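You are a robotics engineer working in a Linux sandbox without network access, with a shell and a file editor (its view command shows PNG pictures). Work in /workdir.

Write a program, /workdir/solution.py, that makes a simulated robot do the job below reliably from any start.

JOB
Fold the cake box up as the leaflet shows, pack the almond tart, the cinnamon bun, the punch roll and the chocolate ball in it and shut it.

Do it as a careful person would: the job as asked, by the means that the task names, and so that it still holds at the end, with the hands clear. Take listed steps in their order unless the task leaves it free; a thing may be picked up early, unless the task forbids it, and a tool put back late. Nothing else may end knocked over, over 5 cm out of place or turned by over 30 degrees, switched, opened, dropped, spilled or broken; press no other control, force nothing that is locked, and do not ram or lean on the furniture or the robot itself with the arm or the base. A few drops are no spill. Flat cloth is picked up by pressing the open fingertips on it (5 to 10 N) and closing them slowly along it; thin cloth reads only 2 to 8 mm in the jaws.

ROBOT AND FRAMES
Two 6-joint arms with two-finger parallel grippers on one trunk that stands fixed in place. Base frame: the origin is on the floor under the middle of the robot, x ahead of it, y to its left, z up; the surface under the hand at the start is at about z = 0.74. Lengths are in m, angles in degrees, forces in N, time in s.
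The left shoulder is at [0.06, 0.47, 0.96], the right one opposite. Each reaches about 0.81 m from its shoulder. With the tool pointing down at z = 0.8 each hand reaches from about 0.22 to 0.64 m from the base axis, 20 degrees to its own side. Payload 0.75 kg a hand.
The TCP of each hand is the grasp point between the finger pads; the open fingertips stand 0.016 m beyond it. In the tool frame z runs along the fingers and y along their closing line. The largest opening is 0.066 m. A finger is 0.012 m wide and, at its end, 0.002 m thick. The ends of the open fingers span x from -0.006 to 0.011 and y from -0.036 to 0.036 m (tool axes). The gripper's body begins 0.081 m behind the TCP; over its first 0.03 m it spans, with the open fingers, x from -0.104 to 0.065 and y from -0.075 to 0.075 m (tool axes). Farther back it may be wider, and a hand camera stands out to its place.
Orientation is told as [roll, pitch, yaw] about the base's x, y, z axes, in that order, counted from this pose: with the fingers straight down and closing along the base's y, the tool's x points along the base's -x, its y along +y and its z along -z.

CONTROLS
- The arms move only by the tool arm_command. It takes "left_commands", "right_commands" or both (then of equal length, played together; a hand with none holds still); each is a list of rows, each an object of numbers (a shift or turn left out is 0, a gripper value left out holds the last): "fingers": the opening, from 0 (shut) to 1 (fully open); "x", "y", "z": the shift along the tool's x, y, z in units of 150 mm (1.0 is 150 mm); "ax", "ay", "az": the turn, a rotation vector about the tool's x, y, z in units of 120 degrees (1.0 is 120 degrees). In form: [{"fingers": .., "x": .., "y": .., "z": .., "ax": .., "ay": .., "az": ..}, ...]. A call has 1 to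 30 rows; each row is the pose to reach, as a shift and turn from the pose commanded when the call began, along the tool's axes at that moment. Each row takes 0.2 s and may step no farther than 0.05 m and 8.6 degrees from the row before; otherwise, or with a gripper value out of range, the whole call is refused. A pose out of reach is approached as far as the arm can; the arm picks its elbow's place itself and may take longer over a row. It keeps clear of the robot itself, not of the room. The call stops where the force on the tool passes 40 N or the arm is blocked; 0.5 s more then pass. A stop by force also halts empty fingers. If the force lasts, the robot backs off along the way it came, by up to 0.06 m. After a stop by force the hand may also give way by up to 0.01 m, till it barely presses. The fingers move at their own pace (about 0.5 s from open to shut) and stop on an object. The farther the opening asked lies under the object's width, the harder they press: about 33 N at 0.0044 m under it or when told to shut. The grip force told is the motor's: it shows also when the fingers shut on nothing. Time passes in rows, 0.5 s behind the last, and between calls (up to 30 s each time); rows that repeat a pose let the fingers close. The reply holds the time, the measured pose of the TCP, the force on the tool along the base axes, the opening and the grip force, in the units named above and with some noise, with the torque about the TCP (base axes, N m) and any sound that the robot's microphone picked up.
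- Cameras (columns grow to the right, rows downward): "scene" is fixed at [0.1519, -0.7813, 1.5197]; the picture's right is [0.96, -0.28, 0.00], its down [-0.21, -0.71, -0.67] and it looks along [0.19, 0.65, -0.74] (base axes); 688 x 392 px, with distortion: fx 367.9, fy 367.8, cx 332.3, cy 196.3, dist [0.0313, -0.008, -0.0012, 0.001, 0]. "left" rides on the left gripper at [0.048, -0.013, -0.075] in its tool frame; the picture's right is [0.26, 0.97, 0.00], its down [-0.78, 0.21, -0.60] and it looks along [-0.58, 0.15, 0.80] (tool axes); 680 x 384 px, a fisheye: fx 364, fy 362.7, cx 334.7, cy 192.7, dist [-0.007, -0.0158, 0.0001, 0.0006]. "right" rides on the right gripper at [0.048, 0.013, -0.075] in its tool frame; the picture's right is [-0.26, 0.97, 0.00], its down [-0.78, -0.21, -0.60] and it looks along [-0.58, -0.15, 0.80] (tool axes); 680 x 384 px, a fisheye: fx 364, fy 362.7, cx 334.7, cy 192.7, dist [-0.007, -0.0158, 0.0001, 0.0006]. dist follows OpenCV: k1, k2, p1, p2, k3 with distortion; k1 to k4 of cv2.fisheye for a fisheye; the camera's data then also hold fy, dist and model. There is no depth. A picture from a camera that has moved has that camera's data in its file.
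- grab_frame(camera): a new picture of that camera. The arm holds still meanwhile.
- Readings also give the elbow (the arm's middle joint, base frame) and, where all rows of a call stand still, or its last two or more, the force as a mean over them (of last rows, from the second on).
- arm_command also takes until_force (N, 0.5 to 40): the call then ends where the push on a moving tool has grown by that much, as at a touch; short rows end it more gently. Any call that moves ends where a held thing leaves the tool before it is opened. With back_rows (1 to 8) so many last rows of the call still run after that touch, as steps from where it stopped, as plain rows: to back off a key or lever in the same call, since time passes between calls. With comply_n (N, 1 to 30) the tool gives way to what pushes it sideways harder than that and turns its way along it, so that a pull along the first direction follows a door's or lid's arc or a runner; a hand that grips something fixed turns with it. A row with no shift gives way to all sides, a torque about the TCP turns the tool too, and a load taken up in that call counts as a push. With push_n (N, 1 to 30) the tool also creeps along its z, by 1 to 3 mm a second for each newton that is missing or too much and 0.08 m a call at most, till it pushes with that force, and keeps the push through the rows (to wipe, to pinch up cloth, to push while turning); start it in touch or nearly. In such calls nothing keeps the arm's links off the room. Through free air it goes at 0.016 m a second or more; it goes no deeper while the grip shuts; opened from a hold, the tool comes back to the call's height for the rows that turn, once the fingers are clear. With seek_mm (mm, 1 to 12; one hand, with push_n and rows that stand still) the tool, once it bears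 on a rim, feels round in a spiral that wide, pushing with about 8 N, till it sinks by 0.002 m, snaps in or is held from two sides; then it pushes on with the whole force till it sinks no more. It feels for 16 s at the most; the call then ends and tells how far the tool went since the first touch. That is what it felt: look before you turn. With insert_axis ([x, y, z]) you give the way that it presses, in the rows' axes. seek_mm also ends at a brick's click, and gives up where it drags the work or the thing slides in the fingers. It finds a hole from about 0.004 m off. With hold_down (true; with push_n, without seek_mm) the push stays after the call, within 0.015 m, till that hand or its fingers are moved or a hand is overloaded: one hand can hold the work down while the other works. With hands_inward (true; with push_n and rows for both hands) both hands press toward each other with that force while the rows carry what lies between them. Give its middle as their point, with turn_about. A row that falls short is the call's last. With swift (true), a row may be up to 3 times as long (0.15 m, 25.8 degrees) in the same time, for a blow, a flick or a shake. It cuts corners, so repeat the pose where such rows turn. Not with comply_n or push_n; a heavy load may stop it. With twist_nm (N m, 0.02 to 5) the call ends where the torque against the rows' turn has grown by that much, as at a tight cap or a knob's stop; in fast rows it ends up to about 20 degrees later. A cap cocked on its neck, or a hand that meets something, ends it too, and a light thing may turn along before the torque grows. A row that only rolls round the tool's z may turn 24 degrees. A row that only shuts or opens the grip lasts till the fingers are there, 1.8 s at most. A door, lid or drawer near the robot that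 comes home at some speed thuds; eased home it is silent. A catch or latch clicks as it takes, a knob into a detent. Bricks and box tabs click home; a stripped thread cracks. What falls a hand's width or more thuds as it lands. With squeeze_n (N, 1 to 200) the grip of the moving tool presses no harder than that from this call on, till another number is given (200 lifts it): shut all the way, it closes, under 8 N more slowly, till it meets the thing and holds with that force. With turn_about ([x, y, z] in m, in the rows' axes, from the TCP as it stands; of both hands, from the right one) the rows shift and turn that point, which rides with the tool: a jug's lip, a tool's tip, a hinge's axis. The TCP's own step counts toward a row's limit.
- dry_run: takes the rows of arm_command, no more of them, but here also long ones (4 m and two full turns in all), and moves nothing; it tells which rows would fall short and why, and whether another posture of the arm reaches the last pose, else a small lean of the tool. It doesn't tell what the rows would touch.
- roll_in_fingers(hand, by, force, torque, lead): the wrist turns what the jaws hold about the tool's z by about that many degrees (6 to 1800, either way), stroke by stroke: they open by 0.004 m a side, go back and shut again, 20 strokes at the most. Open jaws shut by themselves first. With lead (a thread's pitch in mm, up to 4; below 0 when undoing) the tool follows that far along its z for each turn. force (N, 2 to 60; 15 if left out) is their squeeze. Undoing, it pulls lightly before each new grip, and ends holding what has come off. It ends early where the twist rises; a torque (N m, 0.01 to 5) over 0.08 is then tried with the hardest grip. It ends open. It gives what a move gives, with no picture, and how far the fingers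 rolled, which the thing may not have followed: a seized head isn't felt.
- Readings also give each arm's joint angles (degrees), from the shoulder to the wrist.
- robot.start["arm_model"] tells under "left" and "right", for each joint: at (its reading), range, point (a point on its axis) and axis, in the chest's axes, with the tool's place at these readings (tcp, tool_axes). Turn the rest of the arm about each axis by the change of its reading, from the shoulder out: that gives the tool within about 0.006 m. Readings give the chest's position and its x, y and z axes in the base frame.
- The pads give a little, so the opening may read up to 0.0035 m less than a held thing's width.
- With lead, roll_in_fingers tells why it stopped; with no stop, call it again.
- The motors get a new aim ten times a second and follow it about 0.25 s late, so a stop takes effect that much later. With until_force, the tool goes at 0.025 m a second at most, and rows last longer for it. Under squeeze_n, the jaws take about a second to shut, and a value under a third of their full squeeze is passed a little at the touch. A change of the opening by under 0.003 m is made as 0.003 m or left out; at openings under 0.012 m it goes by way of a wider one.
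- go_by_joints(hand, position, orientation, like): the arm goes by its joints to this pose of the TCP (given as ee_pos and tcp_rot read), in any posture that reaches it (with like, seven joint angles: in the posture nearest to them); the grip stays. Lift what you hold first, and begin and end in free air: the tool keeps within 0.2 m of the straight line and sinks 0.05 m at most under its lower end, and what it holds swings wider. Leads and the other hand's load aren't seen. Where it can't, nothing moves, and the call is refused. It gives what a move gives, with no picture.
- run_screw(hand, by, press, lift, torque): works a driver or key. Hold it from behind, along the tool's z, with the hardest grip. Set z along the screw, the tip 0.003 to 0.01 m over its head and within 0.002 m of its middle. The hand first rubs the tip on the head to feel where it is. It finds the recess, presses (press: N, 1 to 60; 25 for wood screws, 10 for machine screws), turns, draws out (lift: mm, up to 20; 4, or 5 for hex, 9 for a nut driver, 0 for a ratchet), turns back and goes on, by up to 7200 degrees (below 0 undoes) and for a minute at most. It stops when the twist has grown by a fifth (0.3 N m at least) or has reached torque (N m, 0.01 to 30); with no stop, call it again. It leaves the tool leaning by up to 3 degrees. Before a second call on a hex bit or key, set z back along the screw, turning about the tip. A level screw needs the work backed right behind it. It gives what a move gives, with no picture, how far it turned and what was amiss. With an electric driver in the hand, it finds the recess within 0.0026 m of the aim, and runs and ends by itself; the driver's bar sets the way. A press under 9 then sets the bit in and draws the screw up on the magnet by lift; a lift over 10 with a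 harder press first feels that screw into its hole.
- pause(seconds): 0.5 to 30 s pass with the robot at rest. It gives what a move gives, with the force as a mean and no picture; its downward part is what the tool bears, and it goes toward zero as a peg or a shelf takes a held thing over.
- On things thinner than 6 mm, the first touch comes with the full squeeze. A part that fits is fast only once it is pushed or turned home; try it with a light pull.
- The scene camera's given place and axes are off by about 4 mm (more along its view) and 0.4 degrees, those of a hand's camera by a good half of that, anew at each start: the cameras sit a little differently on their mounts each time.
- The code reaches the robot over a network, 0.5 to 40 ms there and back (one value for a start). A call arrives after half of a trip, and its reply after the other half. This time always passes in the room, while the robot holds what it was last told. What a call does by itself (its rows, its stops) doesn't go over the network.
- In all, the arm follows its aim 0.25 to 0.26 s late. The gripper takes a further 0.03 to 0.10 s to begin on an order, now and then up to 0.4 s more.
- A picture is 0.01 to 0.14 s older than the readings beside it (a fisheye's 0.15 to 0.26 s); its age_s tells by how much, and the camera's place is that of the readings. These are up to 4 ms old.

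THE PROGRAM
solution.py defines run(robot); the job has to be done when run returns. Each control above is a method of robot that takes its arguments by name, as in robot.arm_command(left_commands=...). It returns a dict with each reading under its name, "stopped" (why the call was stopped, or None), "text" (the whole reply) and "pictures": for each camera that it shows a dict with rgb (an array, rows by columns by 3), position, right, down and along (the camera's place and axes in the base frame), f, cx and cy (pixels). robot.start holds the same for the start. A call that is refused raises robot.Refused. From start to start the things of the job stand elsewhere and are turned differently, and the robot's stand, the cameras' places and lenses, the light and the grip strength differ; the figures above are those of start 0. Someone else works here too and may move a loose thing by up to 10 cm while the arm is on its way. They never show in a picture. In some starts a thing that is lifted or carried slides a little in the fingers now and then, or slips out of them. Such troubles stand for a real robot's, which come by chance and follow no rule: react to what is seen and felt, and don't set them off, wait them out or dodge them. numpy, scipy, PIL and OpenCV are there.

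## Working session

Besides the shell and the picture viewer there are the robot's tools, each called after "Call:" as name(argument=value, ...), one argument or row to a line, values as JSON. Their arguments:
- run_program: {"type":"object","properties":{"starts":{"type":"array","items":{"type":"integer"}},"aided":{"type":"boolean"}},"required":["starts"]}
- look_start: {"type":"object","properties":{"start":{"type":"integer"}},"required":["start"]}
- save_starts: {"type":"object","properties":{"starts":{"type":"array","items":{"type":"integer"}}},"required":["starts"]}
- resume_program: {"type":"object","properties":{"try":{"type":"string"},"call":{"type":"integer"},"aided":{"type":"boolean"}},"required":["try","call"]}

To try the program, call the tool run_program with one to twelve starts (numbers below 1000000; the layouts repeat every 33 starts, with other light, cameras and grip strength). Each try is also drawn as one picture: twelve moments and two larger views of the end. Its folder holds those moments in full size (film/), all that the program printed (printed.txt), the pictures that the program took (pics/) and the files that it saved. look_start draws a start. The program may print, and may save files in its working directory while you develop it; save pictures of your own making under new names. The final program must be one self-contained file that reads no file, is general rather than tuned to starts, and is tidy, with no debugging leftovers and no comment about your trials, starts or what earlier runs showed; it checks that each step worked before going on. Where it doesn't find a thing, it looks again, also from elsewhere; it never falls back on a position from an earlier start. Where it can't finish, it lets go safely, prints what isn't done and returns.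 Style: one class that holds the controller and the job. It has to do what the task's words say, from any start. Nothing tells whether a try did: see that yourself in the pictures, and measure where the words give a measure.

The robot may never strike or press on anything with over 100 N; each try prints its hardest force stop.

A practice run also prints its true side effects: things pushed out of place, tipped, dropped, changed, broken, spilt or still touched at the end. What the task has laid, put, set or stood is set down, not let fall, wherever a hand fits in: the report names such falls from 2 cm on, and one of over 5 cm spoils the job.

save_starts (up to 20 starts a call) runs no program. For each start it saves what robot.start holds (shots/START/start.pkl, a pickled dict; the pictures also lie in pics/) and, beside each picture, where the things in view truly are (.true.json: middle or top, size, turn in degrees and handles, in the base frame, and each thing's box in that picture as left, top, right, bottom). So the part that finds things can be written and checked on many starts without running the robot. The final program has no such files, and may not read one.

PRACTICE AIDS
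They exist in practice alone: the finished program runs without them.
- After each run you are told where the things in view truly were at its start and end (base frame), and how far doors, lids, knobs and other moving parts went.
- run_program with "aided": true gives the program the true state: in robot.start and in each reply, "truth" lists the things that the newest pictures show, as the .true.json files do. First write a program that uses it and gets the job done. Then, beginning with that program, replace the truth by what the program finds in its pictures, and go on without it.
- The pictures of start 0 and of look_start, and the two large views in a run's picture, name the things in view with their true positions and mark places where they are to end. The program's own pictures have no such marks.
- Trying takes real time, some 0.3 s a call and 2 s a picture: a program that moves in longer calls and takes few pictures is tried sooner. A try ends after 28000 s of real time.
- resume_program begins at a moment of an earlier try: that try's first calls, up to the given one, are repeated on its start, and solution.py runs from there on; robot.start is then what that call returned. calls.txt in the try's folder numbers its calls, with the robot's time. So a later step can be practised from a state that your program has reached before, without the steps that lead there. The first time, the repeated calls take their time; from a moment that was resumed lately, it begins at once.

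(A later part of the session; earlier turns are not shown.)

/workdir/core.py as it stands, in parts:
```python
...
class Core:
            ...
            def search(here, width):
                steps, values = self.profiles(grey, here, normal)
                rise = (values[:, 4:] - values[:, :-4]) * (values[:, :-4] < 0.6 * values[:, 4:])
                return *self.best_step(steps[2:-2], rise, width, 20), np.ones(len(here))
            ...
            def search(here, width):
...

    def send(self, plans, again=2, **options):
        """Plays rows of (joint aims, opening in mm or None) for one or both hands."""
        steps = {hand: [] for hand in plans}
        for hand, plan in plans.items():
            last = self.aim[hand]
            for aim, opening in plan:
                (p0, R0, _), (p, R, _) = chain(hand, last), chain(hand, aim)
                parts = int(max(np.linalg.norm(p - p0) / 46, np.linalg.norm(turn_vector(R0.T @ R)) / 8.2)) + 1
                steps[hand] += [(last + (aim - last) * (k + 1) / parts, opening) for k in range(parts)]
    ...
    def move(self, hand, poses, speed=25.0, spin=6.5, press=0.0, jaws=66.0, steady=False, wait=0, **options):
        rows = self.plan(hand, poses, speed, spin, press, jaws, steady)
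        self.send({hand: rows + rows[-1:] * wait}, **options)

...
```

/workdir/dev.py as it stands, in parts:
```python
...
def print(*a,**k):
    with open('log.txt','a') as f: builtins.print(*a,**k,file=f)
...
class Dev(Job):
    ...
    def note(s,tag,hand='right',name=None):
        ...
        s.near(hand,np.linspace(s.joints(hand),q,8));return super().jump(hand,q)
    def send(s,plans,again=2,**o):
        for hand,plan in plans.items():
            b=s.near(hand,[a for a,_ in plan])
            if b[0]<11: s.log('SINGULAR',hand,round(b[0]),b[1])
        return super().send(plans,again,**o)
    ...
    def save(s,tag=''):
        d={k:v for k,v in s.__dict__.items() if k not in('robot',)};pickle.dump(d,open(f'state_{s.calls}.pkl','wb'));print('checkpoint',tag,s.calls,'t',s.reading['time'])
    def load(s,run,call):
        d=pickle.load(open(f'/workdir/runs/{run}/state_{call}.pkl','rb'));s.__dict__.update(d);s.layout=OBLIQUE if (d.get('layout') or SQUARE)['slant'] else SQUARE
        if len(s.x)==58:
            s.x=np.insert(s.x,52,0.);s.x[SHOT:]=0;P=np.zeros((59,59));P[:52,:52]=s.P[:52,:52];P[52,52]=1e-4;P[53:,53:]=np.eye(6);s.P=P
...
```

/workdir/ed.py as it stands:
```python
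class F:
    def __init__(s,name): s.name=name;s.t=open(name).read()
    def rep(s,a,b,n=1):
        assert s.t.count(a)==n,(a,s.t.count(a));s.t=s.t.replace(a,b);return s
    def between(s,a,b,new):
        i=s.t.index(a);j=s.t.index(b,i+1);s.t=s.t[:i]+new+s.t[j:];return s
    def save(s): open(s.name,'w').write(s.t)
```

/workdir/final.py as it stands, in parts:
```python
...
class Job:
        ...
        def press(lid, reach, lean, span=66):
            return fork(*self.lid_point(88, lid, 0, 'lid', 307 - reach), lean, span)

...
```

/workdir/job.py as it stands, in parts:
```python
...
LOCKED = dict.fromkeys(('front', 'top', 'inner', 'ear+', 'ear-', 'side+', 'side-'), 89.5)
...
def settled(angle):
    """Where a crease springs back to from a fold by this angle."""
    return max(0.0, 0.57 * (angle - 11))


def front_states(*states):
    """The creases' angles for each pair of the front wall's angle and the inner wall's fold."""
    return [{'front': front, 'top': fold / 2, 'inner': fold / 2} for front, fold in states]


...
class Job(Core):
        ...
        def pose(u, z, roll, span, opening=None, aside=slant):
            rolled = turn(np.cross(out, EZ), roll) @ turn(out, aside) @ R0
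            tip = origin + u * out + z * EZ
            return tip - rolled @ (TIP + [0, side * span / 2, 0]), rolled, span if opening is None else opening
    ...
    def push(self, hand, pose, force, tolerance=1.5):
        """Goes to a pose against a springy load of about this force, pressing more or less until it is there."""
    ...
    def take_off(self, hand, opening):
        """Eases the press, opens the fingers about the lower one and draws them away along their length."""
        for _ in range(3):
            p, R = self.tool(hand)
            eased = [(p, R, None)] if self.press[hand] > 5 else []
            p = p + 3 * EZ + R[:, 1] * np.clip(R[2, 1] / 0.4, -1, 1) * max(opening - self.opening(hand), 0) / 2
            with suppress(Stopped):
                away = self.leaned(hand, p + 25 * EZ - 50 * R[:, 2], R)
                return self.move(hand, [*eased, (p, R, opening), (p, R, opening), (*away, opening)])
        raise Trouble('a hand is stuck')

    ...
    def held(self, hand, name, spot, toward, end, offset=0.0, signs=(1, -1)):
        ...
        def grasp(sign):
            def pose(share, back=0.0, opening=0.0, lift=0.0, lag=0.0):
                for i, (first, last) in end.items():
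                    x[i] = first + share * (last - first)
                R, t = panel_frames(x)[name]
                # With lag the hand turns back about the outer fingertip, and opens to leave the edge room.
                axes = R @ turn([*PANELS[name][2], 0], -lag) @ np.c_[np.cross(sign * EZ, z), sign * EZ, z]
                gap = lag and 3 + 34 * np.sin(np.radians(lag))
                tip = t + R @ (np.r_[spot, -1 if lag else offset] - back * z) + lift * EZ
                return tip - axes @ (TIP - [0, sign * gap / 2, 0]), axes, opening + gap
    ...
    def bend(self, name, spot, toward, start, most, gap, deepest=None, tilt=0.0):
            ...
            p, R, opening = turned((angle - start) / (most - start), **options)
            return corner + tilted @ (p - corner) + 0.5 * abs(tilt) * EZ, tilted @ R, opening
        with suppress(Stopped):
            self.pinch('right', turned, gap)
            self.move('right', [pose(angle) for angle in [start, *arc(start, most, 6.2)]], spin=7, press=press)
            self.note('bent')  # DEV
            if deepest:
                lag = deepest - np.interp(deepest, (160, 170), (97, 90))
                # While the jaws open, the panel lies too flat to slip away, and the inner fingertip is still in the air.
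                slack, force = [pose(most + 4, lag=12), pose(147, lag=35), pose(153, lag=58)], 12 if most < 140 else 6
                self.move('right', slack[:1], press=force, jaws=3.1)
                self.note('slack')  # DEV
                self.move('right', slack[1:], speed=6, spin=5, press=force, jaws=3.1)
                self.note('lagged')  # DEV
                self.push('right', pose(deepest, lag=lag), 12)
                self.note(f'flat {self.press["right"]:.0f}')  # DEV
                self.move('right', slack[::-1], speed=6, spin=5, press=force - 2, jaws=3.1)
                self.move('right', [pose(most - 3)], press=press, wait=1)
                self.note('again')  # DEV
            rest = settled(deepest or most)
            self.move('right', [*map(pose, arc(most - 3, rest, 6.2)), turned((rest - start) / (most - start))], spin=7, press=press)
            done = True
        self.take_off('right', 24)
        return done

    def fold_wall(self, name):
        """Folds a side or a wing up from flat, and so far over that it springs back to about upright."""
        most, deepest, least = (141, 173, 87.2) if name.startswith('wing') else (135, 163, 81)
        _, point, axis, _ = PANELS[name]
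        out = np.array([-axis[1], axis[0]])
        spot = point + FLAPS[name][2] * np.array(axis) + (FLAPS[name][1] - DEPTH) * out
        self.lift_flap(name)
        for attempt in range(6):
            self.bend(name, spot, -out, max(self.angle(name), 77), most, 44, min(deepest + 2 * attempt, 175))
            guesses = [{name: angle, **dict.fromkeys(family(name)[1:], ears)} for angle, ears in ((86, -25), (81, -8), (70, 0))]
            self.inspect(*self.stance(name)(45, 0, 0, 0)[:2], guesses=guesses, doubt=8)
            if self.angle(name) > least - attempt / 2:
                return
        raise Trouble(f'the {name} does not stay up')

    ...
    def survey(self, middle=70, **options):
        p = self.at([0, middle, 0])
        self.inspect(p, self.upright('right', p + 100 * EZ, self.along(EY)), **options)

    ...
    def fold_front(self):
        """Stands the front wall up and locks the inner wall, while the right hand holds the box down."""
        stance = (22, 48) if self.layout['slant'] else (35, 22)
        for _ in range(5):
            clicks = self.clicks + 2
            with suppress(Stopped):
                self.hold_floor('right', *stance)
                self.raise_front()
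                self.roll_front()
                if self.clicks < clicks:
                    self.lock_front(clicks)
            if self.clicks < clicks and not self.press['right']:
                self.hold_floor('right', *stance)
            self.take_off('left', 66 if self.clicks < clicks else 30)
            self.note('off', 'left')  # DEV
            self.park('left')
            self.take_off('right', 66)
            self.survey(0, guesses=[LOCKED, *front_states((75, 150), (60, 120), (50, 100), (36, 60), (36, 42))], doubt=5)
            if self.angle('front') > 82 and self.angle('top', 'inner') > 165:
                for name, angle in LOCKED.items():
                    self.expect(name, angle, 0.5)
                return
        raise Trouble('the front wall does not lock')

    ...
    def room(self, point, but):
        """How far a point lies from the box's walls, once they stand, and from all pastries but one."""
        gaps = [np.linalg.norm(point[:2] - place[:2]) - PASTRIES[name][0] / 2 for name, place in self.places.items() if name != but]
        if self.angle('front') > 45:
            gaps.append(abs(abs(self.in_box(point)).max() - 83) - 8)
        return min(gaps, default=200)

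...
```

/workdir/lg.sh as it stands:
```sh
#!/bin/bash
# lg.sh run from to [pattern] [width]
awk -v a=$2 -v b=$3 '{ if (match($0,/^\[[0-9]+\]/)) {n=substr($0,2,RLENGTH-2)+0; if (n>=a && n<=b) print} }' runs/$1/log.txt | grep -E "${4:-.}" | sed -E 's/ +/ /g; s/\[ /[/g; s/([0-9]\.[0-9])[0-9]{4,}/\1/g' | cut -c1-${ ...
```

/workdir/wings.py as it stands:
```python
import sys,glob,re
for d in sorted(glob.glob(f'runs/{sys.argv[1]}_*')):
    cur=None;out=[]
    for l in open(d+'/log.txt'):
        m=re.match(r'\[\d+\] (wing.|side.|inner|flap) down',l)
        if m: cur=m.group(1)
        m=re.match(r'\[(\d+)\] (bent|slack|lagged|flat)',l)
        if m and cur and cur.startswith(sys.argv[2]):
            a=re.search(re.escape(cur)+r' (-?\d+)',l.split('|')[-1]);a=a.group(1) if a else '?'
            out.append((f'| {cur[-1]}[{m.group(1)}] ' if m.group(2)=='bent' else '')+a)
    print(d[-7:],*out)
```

```bash
cd /workdir && python3 - <<'E'
import glob,pickle,re
for d in sorted(glob.glob('runs/09[0-3]_*')):
    fs=sorted(glob.glob(d+'/state_*.pkl'),key=lambda f:int(re.findall(r'\d+',f)[-1]))
    print(d[5:],''.join(str(pickle.load(open(f,'rb'))['clicks']) for f in fs),end='; ')
from ed import F
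F('job.py').rep('''            self.survey(0, guesses=[LOCKED, *front_states((75, 150), (60, 120), (50, 100), (36, 60), (36, 42))], doubt=5)
''','''            states = front_states((89.5, 179), (72, 140), (52, 95), (36, 60), (36, 42))
            self.survey(-85, guesses=[{**LOCKED, **state} for state in states], doubt=5)
''').save()
F('core.py').rep('def send(self, plans, again=2,','def send(self, plans, again=4,').save()
F('dev.py').rep('def send(s,plans,again=2','def send(s,plans,again=4').save()
E
cat merge.py; ./lg.sh 093_start41 990 1075 . 220 | sed -E 's/(front|top|inner|side.|ear.|heel.) -?[0-9]+ ?//g' | grep -v pastry | cut -c1-200 | head -50
```

```text
090_start29 ; 091_start2 ; 091_start23 00022; 091_start3 000222; 091_start30 00022; 092_start35 000222222; 092_start36 000222222; 092_start38 000222222; 092_start42 000222222; 092_start47 000222222; 092_start53 000222222; 092_start55 000222222; 092_start56 000222222; 092_start62 000222222; 092_start63 00022; 093_start34 00000022222222222; 093_start37 0000000000000000; 093_start39 00000022222222222; 093_start40 00000022222222222; 093_start41 0000002222222222; 093_start43 00000022222222222; 093_start44 00000022222222222; 093_start45 00000022222222222; 093_start46 00000022222222222; 093_start48 00000022222222222; 093_start68 00000022222222222; 093_start96 0000002222222222; import re,sys
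def clean(t): return ''.join(l for l in t.splitlines(True) if not l.rstrip().endswith('# DEV'))
core,job=clean(open('/workdir/core.py').read()),clean(open('/workdir/job.py').read())
chead,cbody=core.split('class Core:\n')
jhead,jbody=job.split('class Job(Core):\n')
jhead=jhead.replace('from core import *\n\n','')
doc='''"""Folds a cake box up from its flat blank, packs four pastries in it and shuts it."""\n'''
cls='class Job:\n    """Keeps an estimate of the arms, the cameras and the box, fitted to pictures, and does the job with it."""\n\n'
out=doc+chead+jhead+cls+cbody.rstrip('\n')+'\n\n'+jbody.rstrip('\n')+'\n\n\ndef run(robot):\n    Job(robot).run()\n'
open(sys.argv[1] if len(sys.argv)>1 else '/workdir/final.py','w').write(out)
[994] see right 0.93 box [356.4 13. 179.6] err [-2. -0.1 -0.2] {'inner': (90, 94)} 
[996] forked: tips [4.3 235.3 76.1] [4.5 289.3 38.1] op 66.0 g 0.0 F [4. 3. 4.] | box [358.3 13.2 179.9] 0 back 20 flap 56 wing+ 85 wing- 92
[997] upright: tips [1. 35.3 198.6] [1.6 101.3 198.9] op 66.0 g 0.5 F [7. 10. -3.] | box [358.4 13.4 179.7] 0 back 82 lid 6 flap 56 wing+ 85 wing- 92
[998] over: tips [1.1 -45.9 215.6] [1.6 -0.9 168.6] op 65.1 g 0.1 F [-2. -1. 11.] | box [362.7 31.1 179.9] 0 lid 37 flap 56 wing+ 84 wing- 92
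[999] STOP stopped in row 14 (right hand): the force on the tool passed its limit at 42 N (the readings are from after the stop); the commanded pose is now the m: tips [2.2 9.5 175.4] [1.6 34.1 144.4]
[1006] see left 0.29 box [363.7 13.2 182.5] err [-1.6 -50.1 2.9] {'inner': (90, 94), 'back': (97, -99), 'lid': (75, -99), 'flap': (38, 57), 'side+': (92, 89)} [-126.0, -110.8, -126.0, -110.0, -194.3, 
[1009] see left 0.64 box [365.2 35.7 179.7] err [-0. -27.4 0.2] {'inner': (90, 94), 'back': (102, -99), 'lid': (77, 14), 'flap': (48, 57), 'wing+': (82, 79)} [-48.0, -48.8, -14.0, -40.0, -132.4, -112.
[1009] seek 0.4 [364.4 75. 182.6]
[1009] see left 0.97 box [362.7 63.1 179.5] err [-2.5 -0.1 0. ] {'inner': (90, 94), 'back': (25, -99), 'lid': (27, 14), 'flap': (45, 57), 'wing+': (84, 79)} [102.0, 102.0, 58.0, -64.0, -70.0, -63.5, 1
[1009] shown 0.8
[1011] forked: tips [3.6 178.8 144. ] [3.5 243.2 129.3] op 66.0 g 0.1 F [-2. -0. 3.] | box [365.4 63.4 179.7] 0 back 35 lid 14 flap 57 wing+ 79 wing- 92
[1011] RETRY a place is out of reach
[1016] see right 0.74 box [360.6 64.1 178.8] err [-4.7 0.8 -0.9] {'lid': (16, 11), 'wing+': (85, 79), 'heel-': (88, 93)} 
[1019] see right 0.81 box [359.4 64.5 179. ] err [-6. 1.1 -0.7] {'wing+': (85, 79), 'heel-': (86, 93)} 
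[1021] forked: tips [11. 195.8 136.4] [11.3 258.3 115.2] op 66.0 g 0.1 F [-1. -1. 3.] | box [365.4 63.4 179.7] 0 back 30 lid 11 flap 48 wing+ 79 wing- 92
[1021] RETRY a place is out of reach
[1026] see right 0.81 box [359.4 64.5 179.4] err [-6. 1.2 -0.4] {'back': (33, 30), 'wing+': (85, 79), 'heel-': (87, 93)} 
[1028] see right 0.83 box [359.7 64. 179.3] err [-5.7 0.7 -0.4] {'back': (34, 30), 'lid': (7, 11), 'wing+': (85, 79), 'heel-': (88, 93)} 
[1030] forked: tips [6.8 195.5 133.2] [7.1 257.6 110.8] op 66.0 g 0.0 F [-2. -1. 3.] | box [365.4 63.3 179.7] 0 back 30 lid 11 flap 48 wing+ 79 wing- 92
[1030] RETRY a place is out of reach
```

```bash
cd /workdir && cat > lids.py <<'E'
import sys,re,glob
for d in sorted(glob.glob(f'runs/{sys.argv[1]}')):
    out=[]
    for l in open(d+'/log.txt'):
        m=re.match(r'\[(\d+)\] (forked|over|66|taken|backed)',l)
        if m:
            b=re.search(r'box \[([^]]*)\]',l).group(1).split();F=re.search(r'F \[([^]]*)\]',l).group(1).split()
            out.append(f"{m.group(2)[:3]} "+'/'.join(re.findall(r'wing. (\d+)',l))+f" y{float(b[1]):.0f} F{float(F[2]):.0f};")
    print(d[5:],' '.join(out[:5]))
E
python3 lids.py '09[23]_*'
```

```text
092_start35 for 90/90 y21 F2; ove 90/90 y22 F3; 66 90/90 y22 F-3; tak 90/90 y22 F3; bac 90 y23 F3;
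092_start36 for 88/90 y15 F3; ove 88/90 y16 F2; 66 88/90 y17 F-4; tak 88/90 y17 F4; bac 90 y17 F-6;
092_start38 for 89/89 y16 F2; ove 89/89 y15 F4; 66 89/89 y16 F3; tak 89/89 y16 F3; bac  y16 F-6;
092_start42 for 89/89 y17 F2; ove 89/89 y17 F3; 66 89/89 y18 F5; tak 89/89 y18 F4; bac  y18 F4;
092_start47 for 88/89 y18 F3; ove 88/89 y19 F4; 66 88/89 y19 F4; tak 88/89 y19 F3; bac  y19 F-5;
092_start53 for 89/91 y12 F2; ove 89/91 y13 F3; 66 89/91 y13 F3; tak 89/91 y13 F3; bac  y13 F-5;
092_start55 for 88/89 y18 F4; ove 88/89 y18 F4; 66 88/89 y18 F3; tak 88/89 y18 F3; bac  y18 F2;
092_start56 for 88/91 y9 F3; ove 88/91 y10 F2; 66 88/91 y10 F-3; tak 88/91 y10 F3; bac  y11 F2;
092_start62 for 88/90 y20 F2; ove 88/90 y21 F3; 66 88/90 y21 F3; tak 88/90 y21 F3; bac  y21 F2;
092_start63 
093_start34 for 86/93 y18 F3; ove 86/93 y19 F4; 66 88/92 y20 F4; tak 88/92 y20 F3; bac  y21 F1;
093_start37 for 86/92 y-3 F3; ove 86/92 y-2 F4; 66 86/92 y-1 F3; tak 86/92 y-1 F3; bac 92 y-1 F-3;
093_start39 for 88/85 y22 F4; ove 88/86 y23 F3; 66 88/87 y23 F4; tak 88/88 y23 F3; bac  y23 F3;
093_start40 for 87/88 y11 F3; ove 87/88 y11 F4; 66 88/88 y12 F3; tak 88/88 y12 F3; bac  y12 F-5;
093_start41 for 85/92 y13 F4; ove 84/92 y31 F11; for 79/92 y63 F3; for 79/92 y63 F3; for 79/92 y63 F3;
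093_start43 for 86/92 y8 F2; ove 88/92 y9 F4; 66 88/92 y10 F4; tak 88/92 y10 F4; bac  y10 F2;
093_start44 for 87/91 y19 F3; ove 87/91 y20 F4; 66 88/91 y20 F4; tak 88/91 y20 F4; bac  y20 F-4;
093_start45 for 86/91 y18 F2; ove 87/91 y19 F4; 66 88/91 y19 F4; tak 88/91 y19 F3; bac  y20 F-4;
093_start46 for 87/87 y4 F4; ove 87/87 y4 F4; 66 88/88 y5 F4; tak 88/88 y5 F3; bac  y5 F-6;
093_start48 for 86/96 y13 F2; ove 86/96 y14 F3; 66 88/96 y14 F3; tak 88/96 y14 F3; bac  y14 F-5;
093_start68 for 86/92 y23 F3; ove 86/92 y29 F3; 66 88/92 y29 F-3; tak 88/92 y30 F3; bac 92 y30 F3;
093_start96 for 86/88 y14 F4; ove 86/88 y38 F6; 66 81/88 y54 F12; tak 78/88 y53 F5; bac 88 y59 F3;
```

```bash
cd /workdir && cat > series.py <<'E'
import sys,re,glob
n=re.escape(sys.argv[2])
for d in sorted(glob.glob(f'runs/{sys.argv[1]}')):
    out=[];last=None;on=False
    for l in open(d+'/log.txt'):
        m=re.match(r'\[(\d+)\] (\S+)',l);a=re.search(' '+n+r' (\d+)',l.split('|')[-1])
        if m and a:
            on|=int(a.group(1))>130
            if on and a.group(1)!=last: out.append(f'{m.group(1)}{m.group(2)[:4]}:{a.group(1)}')
            last=a.group(1)
    print(d[5:],*out)
E
for s in 093_start34 093_start68 093_start44 092_start36 092_start38 094_start41; do python3 series.py $s 'wing+'; python3 series.py $s 'wing-'; done
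```

```text
093_start34 720bent:140 721slac:154 722lagg:151 726flat:172 728agai:134 844pinc:88 846slac:86 102666::88
093_start34 845bent:142 846slac:157 847lagg:162 848flat:172 850agai:138 879pinc:93 880rais:92 881lowe:93 102666::92
093_start68 877bent:141 878slac:157 879lagg:164 880flat:172 882agai:136 975pinc:91 976bent:88 977slac:86 114366::88
093_start68 976bent:141 977slac:156 978lagg:161 979flat:172 981agai:136 1010pinc:91 1011rais:90 1012lowe:92
093_start44 795bent:140 796slac:154 797lagg:165 798flat:172 800agai:134 912pinc:88 934slac:87 109966::88
093_start44 913bent:142 914slac:120 915lagg:92 919flat:84 921agai:134 932pinc:77 933bent:141 934slac:155 935lagg:166 936flat:172 938agai:135 967pinc:91 968rais:90 1096fork:91
092_start36 799bent:135 800slac:145 801lagg:167 802flat:172 804agai:128 896pinc:88
092_start36 897bent:134 898slac:145 899lagg:167 900flat:172 902agai:129 931pinc:90
092_start38 736bent:134 737slac:145 738lagg:171 739flat:172 741agai:129 852pinc:89
092_start38 853bent:135 854slac:148 855lagg:167 856flat:172 858agai:129 888pinc:90 889rais:89
094_start41 686bent:141 687slac:149 688lagg:154 689flat:172 691agai:136 803pinc:90 805slac:89
094_start41 804bent:141 805slac:147 806lagg:149 807flat:172 809agai:136
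```

```bash
cd /workdir && python3 - <<'E'
from ed import F
F('job.py').rep('''slack, force = [pose(most + 4, lag=12), pose(147, lag=35), pose(153, lag=58)], 12 if most < 140 else 6''',
'''first, force = (145, 6) if name.startswith('wing') else (139, 12)
                slack = [pose(first, lag=15), pose(147, lag=35), pose(153, lag=58)]''').rep('(141, 173, 87.2)','(138, 173, 87.5)').rep('''            rest = settled(deepest or most)
''','''            rest = settled(deepest or most) + 8 * name.startswith('wing')
''').save()
E
```

```text
(no output)
```

Call:
resume_program(
  try="093_start48",
  call=631,
  aided=true,
)

```text
start 48: the program ran to its end; ended at 1649 s after 543 calls; force stops 0; side effects: none; picture: runs/095_start48/film.png
truly, at the start (base frame, m): cake box middle [0.353, -0.16, 0.741], turned -158.0 degrees; almond tart middle [0.574, 0.145, 0.752], turned 76.0 degrees; cake box inside top [0.354, -0.162, 0.742], turned -158.0 degrees; cinnamon bun middle [0.371, 0.152, 0.753], turned 178.0 degrees; punch roll middle [0.485, 0.016, 0.752], turned 115.0 degrees; chocolate ball middle [0.468, 0.143, 0.756], turned -170.0 degrees; cake box front wall middle [0.31, -0.056, 0.741], turned to -0.0 degrees (shut 90.0, open 0.0); cake box wall top middle [0.3, -0.029, 0.741], turned to -0.0 degrees (shut 90.0, open 0.0); cake box right front ear middle [0.209, -0.096, 0.741], turned to -0.0 degrees (shut 90.0, open 0.0); cake box inner wall middle [0.289, -0.004, 0.741], turned to -0.0 degrees (shut 90.0, open 0.0); cake box right side middle [0.252, -0.202, 0.741], turned to 0.0 degrees (shut 90.0, open 0.0); cake box left front ear middle [0.411, -0.014, 0.741], turned to -0.0 degrees (shut 90.0, open 0.0); cake box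 left side middle [0.455, -0.119, 0.741], turned to -0.0 degrees (shut 90.0, open 0.0); cake box back wall middle [0.396, -0.265, 0.741], turned to -0.0 degrees (shut 90.0, open 0.0); cake box right back ear middle [0.295, -0.306, 0.741], turned to 0.0 degrees (shut 90.0, open 0.0); cake box left back ear middle [0.497, -0.223, 0.741], turned to 0.0 degrees (shut 90.0, open 0.0)
truly, at the end (base frame, m): cake box middle [0.398, -0.064, 0.741], turned 160.0 degrees; almond tart middle [0.563, 0.299, 0.752], turned 77.0 degrees; cake box inside top [0.398, -0.065, 0.742], turned 160.0 degrees; cinnamon bun middle [0.374, 0.188, 0.753], turned -180.0 degrees; punch roll middle [0.505, 0.221, 0.753], turned 114.0 degrees; chocolate ball middle [0.419, 0.26, 0.756], turned -170.0 degrees; cake box lid flap middle [0.288, -0.363, 0.759], turned to 53.3 degrees (shut 90.0, open 0.0); cake box left lid wing middle [0.393, -0.303, 0.762], turned to 94.4 degrees (shut 90.0, open 0.0); cake box right lid wing middle [0.244, -0.248, 0.762], turned to 88.8 degrees (shut 90.0, open 0.0); cake box lid middle [0.321, -0.273, 0.741], turned to 0.1 degrees (shut 90.0, open 0.0); cake box left back ear middle [0.422, -0.162, 0.767], turned to 91.7 degrees (shut 90.0, open 0.0); cake box back wall middle [0.359, -0.17, 0.741], turned to -0.1 degrees (shut 90.0, open 0.0); cake box right back ear middle [0.316, -0.123, 0.767], turned to 91.2 degrees (shut 90.0, open 0.0)
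truly, parts that move: cake box front wall turns from 90 (shut) to 0 (open) degrees: -0 at the start, -0.7 to 91 on the way, 89.5 at the end; cake box wall top turns from 90 (shut) to 0 (open) degrees: -0 at the start, -2.8 to 90 on the way, 85.1 at the end; cake box right front ear turns from 90 (shut) to 0 (open) degrees: -0 at the start, -22.8 to 159.7 on the way, 89.6 at the end; cake box inner wall turns from 90 (shut) to 0 (open) degrees: -0 at the start, -0 to 127.4 on the way, 94.1 at the end; cake box right side turns from 90 (shut) to 0 (open) degrees: 0 at the start, 0 to 152.1 on the way, 89.1 at the end; cake box left front ear turns from 90 (shut) to 0 (open) degrees: -0 at the start, -30.7 to 154.7 on the way, 89.6 at the end; cake box left side turns from 90 (shut) to 0 (open) degrees: -0 at the start, -0 to 154.7 on the way, 89.3 at the end; cake box back wall turns from 90 (shut) to 0 (open) degrees: -0 at the start, -1.6 to 1.4 on the way, -0.1 at the end
resuming (np.float64(0.0006999999999999229), '093_start48', 631, 'lid_flap_up')
```

```bash
cd /workdir && for n in 'wing+' 'wing-'; do python3 series.py '095_*' $n; done; ./lg.sh 095_start48 600 900 'bent|slack|lagged|flat|again' 400 | sed -E 's/(front|top|inner|side.|ear.|heel.|flap) -?[0-9]+ ?//g' | cut -c1-200
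```

```text
095_start48 718bent:137 719slac:144 720lagg:147 721flat:172 723agai:132 839pinc:90 875pinc:89
095_start48 840bent:138 841slac:112 842lagg:82 846flat:79 848agai:124 858pinc:75 859bent:138 860slac:112 861lagg:84 862flat:83 864agai:125 875pinc:76 876bent:138 877slac:112 878lagg:86 881flat:83 883agai:124 893pinc:77 894bent:138 895slac:110 896lagg:87 899flat:84 901agai:129 912pinc:78 913bent:138 914slac:113 915lagg:90 916flat:87 918agai:130 929pinc:79 930bent:138 931slac:115 932lagg:90 933flat:88 935agai:124 966pinc:80 967bent:138 968slac:116 969lagg:80 975agai:130 986pinc:81 987bent:138 988slac:112 989lagg:80 994agai:124 1005pinc:81 1006bent:139 1007slac:113 1008lagg:81 1014agai:131 1024pinc:82 1025bent:138 1026slac:130 1027lagg:82 1033agai:130 1042pinc:82 1043bent:138 1044slac:145 1045lagg:89 1049flat:84 1051agai:131 1062pinc:84 1063bent:138 1065lagg:89 1068flat:83 1070agai:124 1102pinc:84 1103bent:138 1104slac:131 1105lagg:83 1111agai:131 1122pinc:84 1123bent:138 1124slac:147 1125lagg:90 1129flat:84 1131agai:124 1142pinc:85 1143bent:138 1144slac:137 1145lagg:84 1150agai:130 1161pinc:85 1162bent:138 1163slac:146 1164lagg:148 1165flat:172 1167agai:131
[718] bent: tips [63.3 236.1 21.5] [62.7 236.1 20.8] op 0.9 g 23.2 F [6. 2. 6.] | box [406.7 -127.6 180.9] 0 wing+ 137
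[719] slack: tips [63. 236.7 18.1] [53.8 236.8 10.3] op 12.0 g 1.0 F [-4. -1. -2.] | box [406.7 -127.4 180.9] 0 wing+ 144
[720] lagged: tips [65.4 236. 14.7] [33.2 236.7 11.6] op 32.4 g 0.7 F [-5. -1. -2.] | box [407.3 -126.8 181.4] 0 wing+ 147
[721] flat 12: tips [63. 236.2 5.6] [26.2 236.8 5.3] op 36.8 g 0.0 F [-3. -1. 6.] | box [407.3 -126.8 181.4] 0 wing+ 172
[723] again: tips [75.7 234. 21.2] [75.1 234. 20.5] op 0.9 g 22.7 F [7. 1. 3.] | box [416.6 -127.8 181.2] 3 wing+ 132
[840] bent: tips [-54. 235.3 20. ] [-54.6 235.3 20.7] op 0.9 g 22.6 F [0. -1. 6.] | box [403. -55.7 155.9] 0 wing+ 90 wing- 138
[841] slack: tips [-70.3 234.3 9.2] [-79.1 233.2 16.5] op 11.5 g 0.0 F [-0. 2. -3.] | box [398.9 -48.3 150.9] 0 wing+ 90 wing- 112
[842] lagged: tips [-52.8 239.3 10.3] [-84.3 234.7 13.1] op 32.0 g 0.0 F [2. 4. 2.] | box [396.7 -46.1 149.9] 0 wing+ 90 wing- 82
[846] flat -3: tips [-46.2 239.5 4.6] [-82.9 234.4 4.6] op 37.0 g 0.2 F [2. 3. -0.] | box [395.4 -44.2 150.2] 0 wing+ 90 wing- 79
[848] again: tips [-68.3 240.2 18.3] [-70.5 240.1 20.4] op 3.0 g 1.9 F [-0. 1. 4.] | box [385.5 -46.8 156.8] 3 wing+ 90 wing- 124
[859] bent: tips [-53.6 235.4 20.2] [-54.2 235.4 20.9] op 0.9 g 22.7 F [1. -2. 4.] | box [397.7 -50.8 156.4] 0 wing+ 90 wing- 138
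[860] slack: tips [-70.7 234.7 8.3] [-79.5 233.6 15.6] op 11.5 g 0.5 F [1. 1. -2.] | box [394.1 -44.4 151.2] 0 wing+ 90 wing- 112
[861] lagged: tips [-51. 239.7 10.6] [-82.7 235.7 13.4] op 32.0 g 0.4 F [2. 3. 3.] | box [391.3 -40.5 151.1] 0 wing+ 90 wing- 84
[862] flat 12: tips [-43.5 241.9 3.1] [-80. 237.6 3.1] op 36.8 g 0.1 F [3. 5. 7.] | box [391.2 -40.4 151. ] 0 wing+ 90 wing- 83
[864] again: tips [-68.5 238.8 19.3] [-70.5 238.7 21.3] op 2.8 g 4.4 F [-1. -1. 3.] | box [385.9 -43. 156.2] 3 wing+ 90 wing- 125
[876] bent: tips [-53.9 235.7 19.9] [-54.6 235.7 20.6] op 0.9 g 23.1 F [0. -2. 4.] | box [393. -47.9 156.9] 0 wing+ 89 wing- 138
[877] slack: tips [-70.5 234.3 8.6] [-79.3 233.3 15.9] op 11.5 g 0.4 F [1. -1. -5.] | box [388.7 -40.2 151.8] 0 wing+ 89 wing- 112
[878] lagged: tips [-49.7 239.4 11.4] [-81.3 235.8 14.2] op 32.0 g 0.6 F [2. 4. 2.] | box [387.1 -38.5 152. ] 0 wing+ 89 wing- 86
[881] flat 3: tips [-42.8 240.1 3.1] [-79.6 236.1 3. ] op 37.0 g 0.5 F [0. 1. 1.] | box [386. -36.9 152.2] 0 wing+ 89 wing- 83
[883] again: tips [-68.9 240.5 19. ] [-70.9 240.5 21. ] op 2.8 g 3.8 F [-0. -2. 3.] | box [380. -38.1 157.2] 3 wing+ 89 wing- 124
[894] bent: tips [-54.5 236.1 19.6] [-55.1 236.1 20.2] op 0.9 g 22.9 F [0. 3. 6.] | box [395.6 -43.2 156.2] 0 wing+ 89 wing- 138
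[895] slack: tips [-70.6 235.6 9.1] [-80. 234.7 16.9] op 12.2 g 0.5 F [0. -1. 1.] | box [390.4 -34.2 151.5] 0 wing+ 89 wing- 110
[896] lagged: tips [-48.7 240.4 10. ] [-80.1 237. 12.7] op 31.7 g 0.7 F [2. 5. 2.] | box [388.8 -33. 151.6] 0 wing+ 89 wing- 87
[899] flat 3: tips [-42. 241.8 3.3] [-78.6 237.8 3. ] op 36.8 g 0.1 F [2. 4. 3.] | box [388.5 -32.8 151.6] 0 wing+ 89 wing- 84
```

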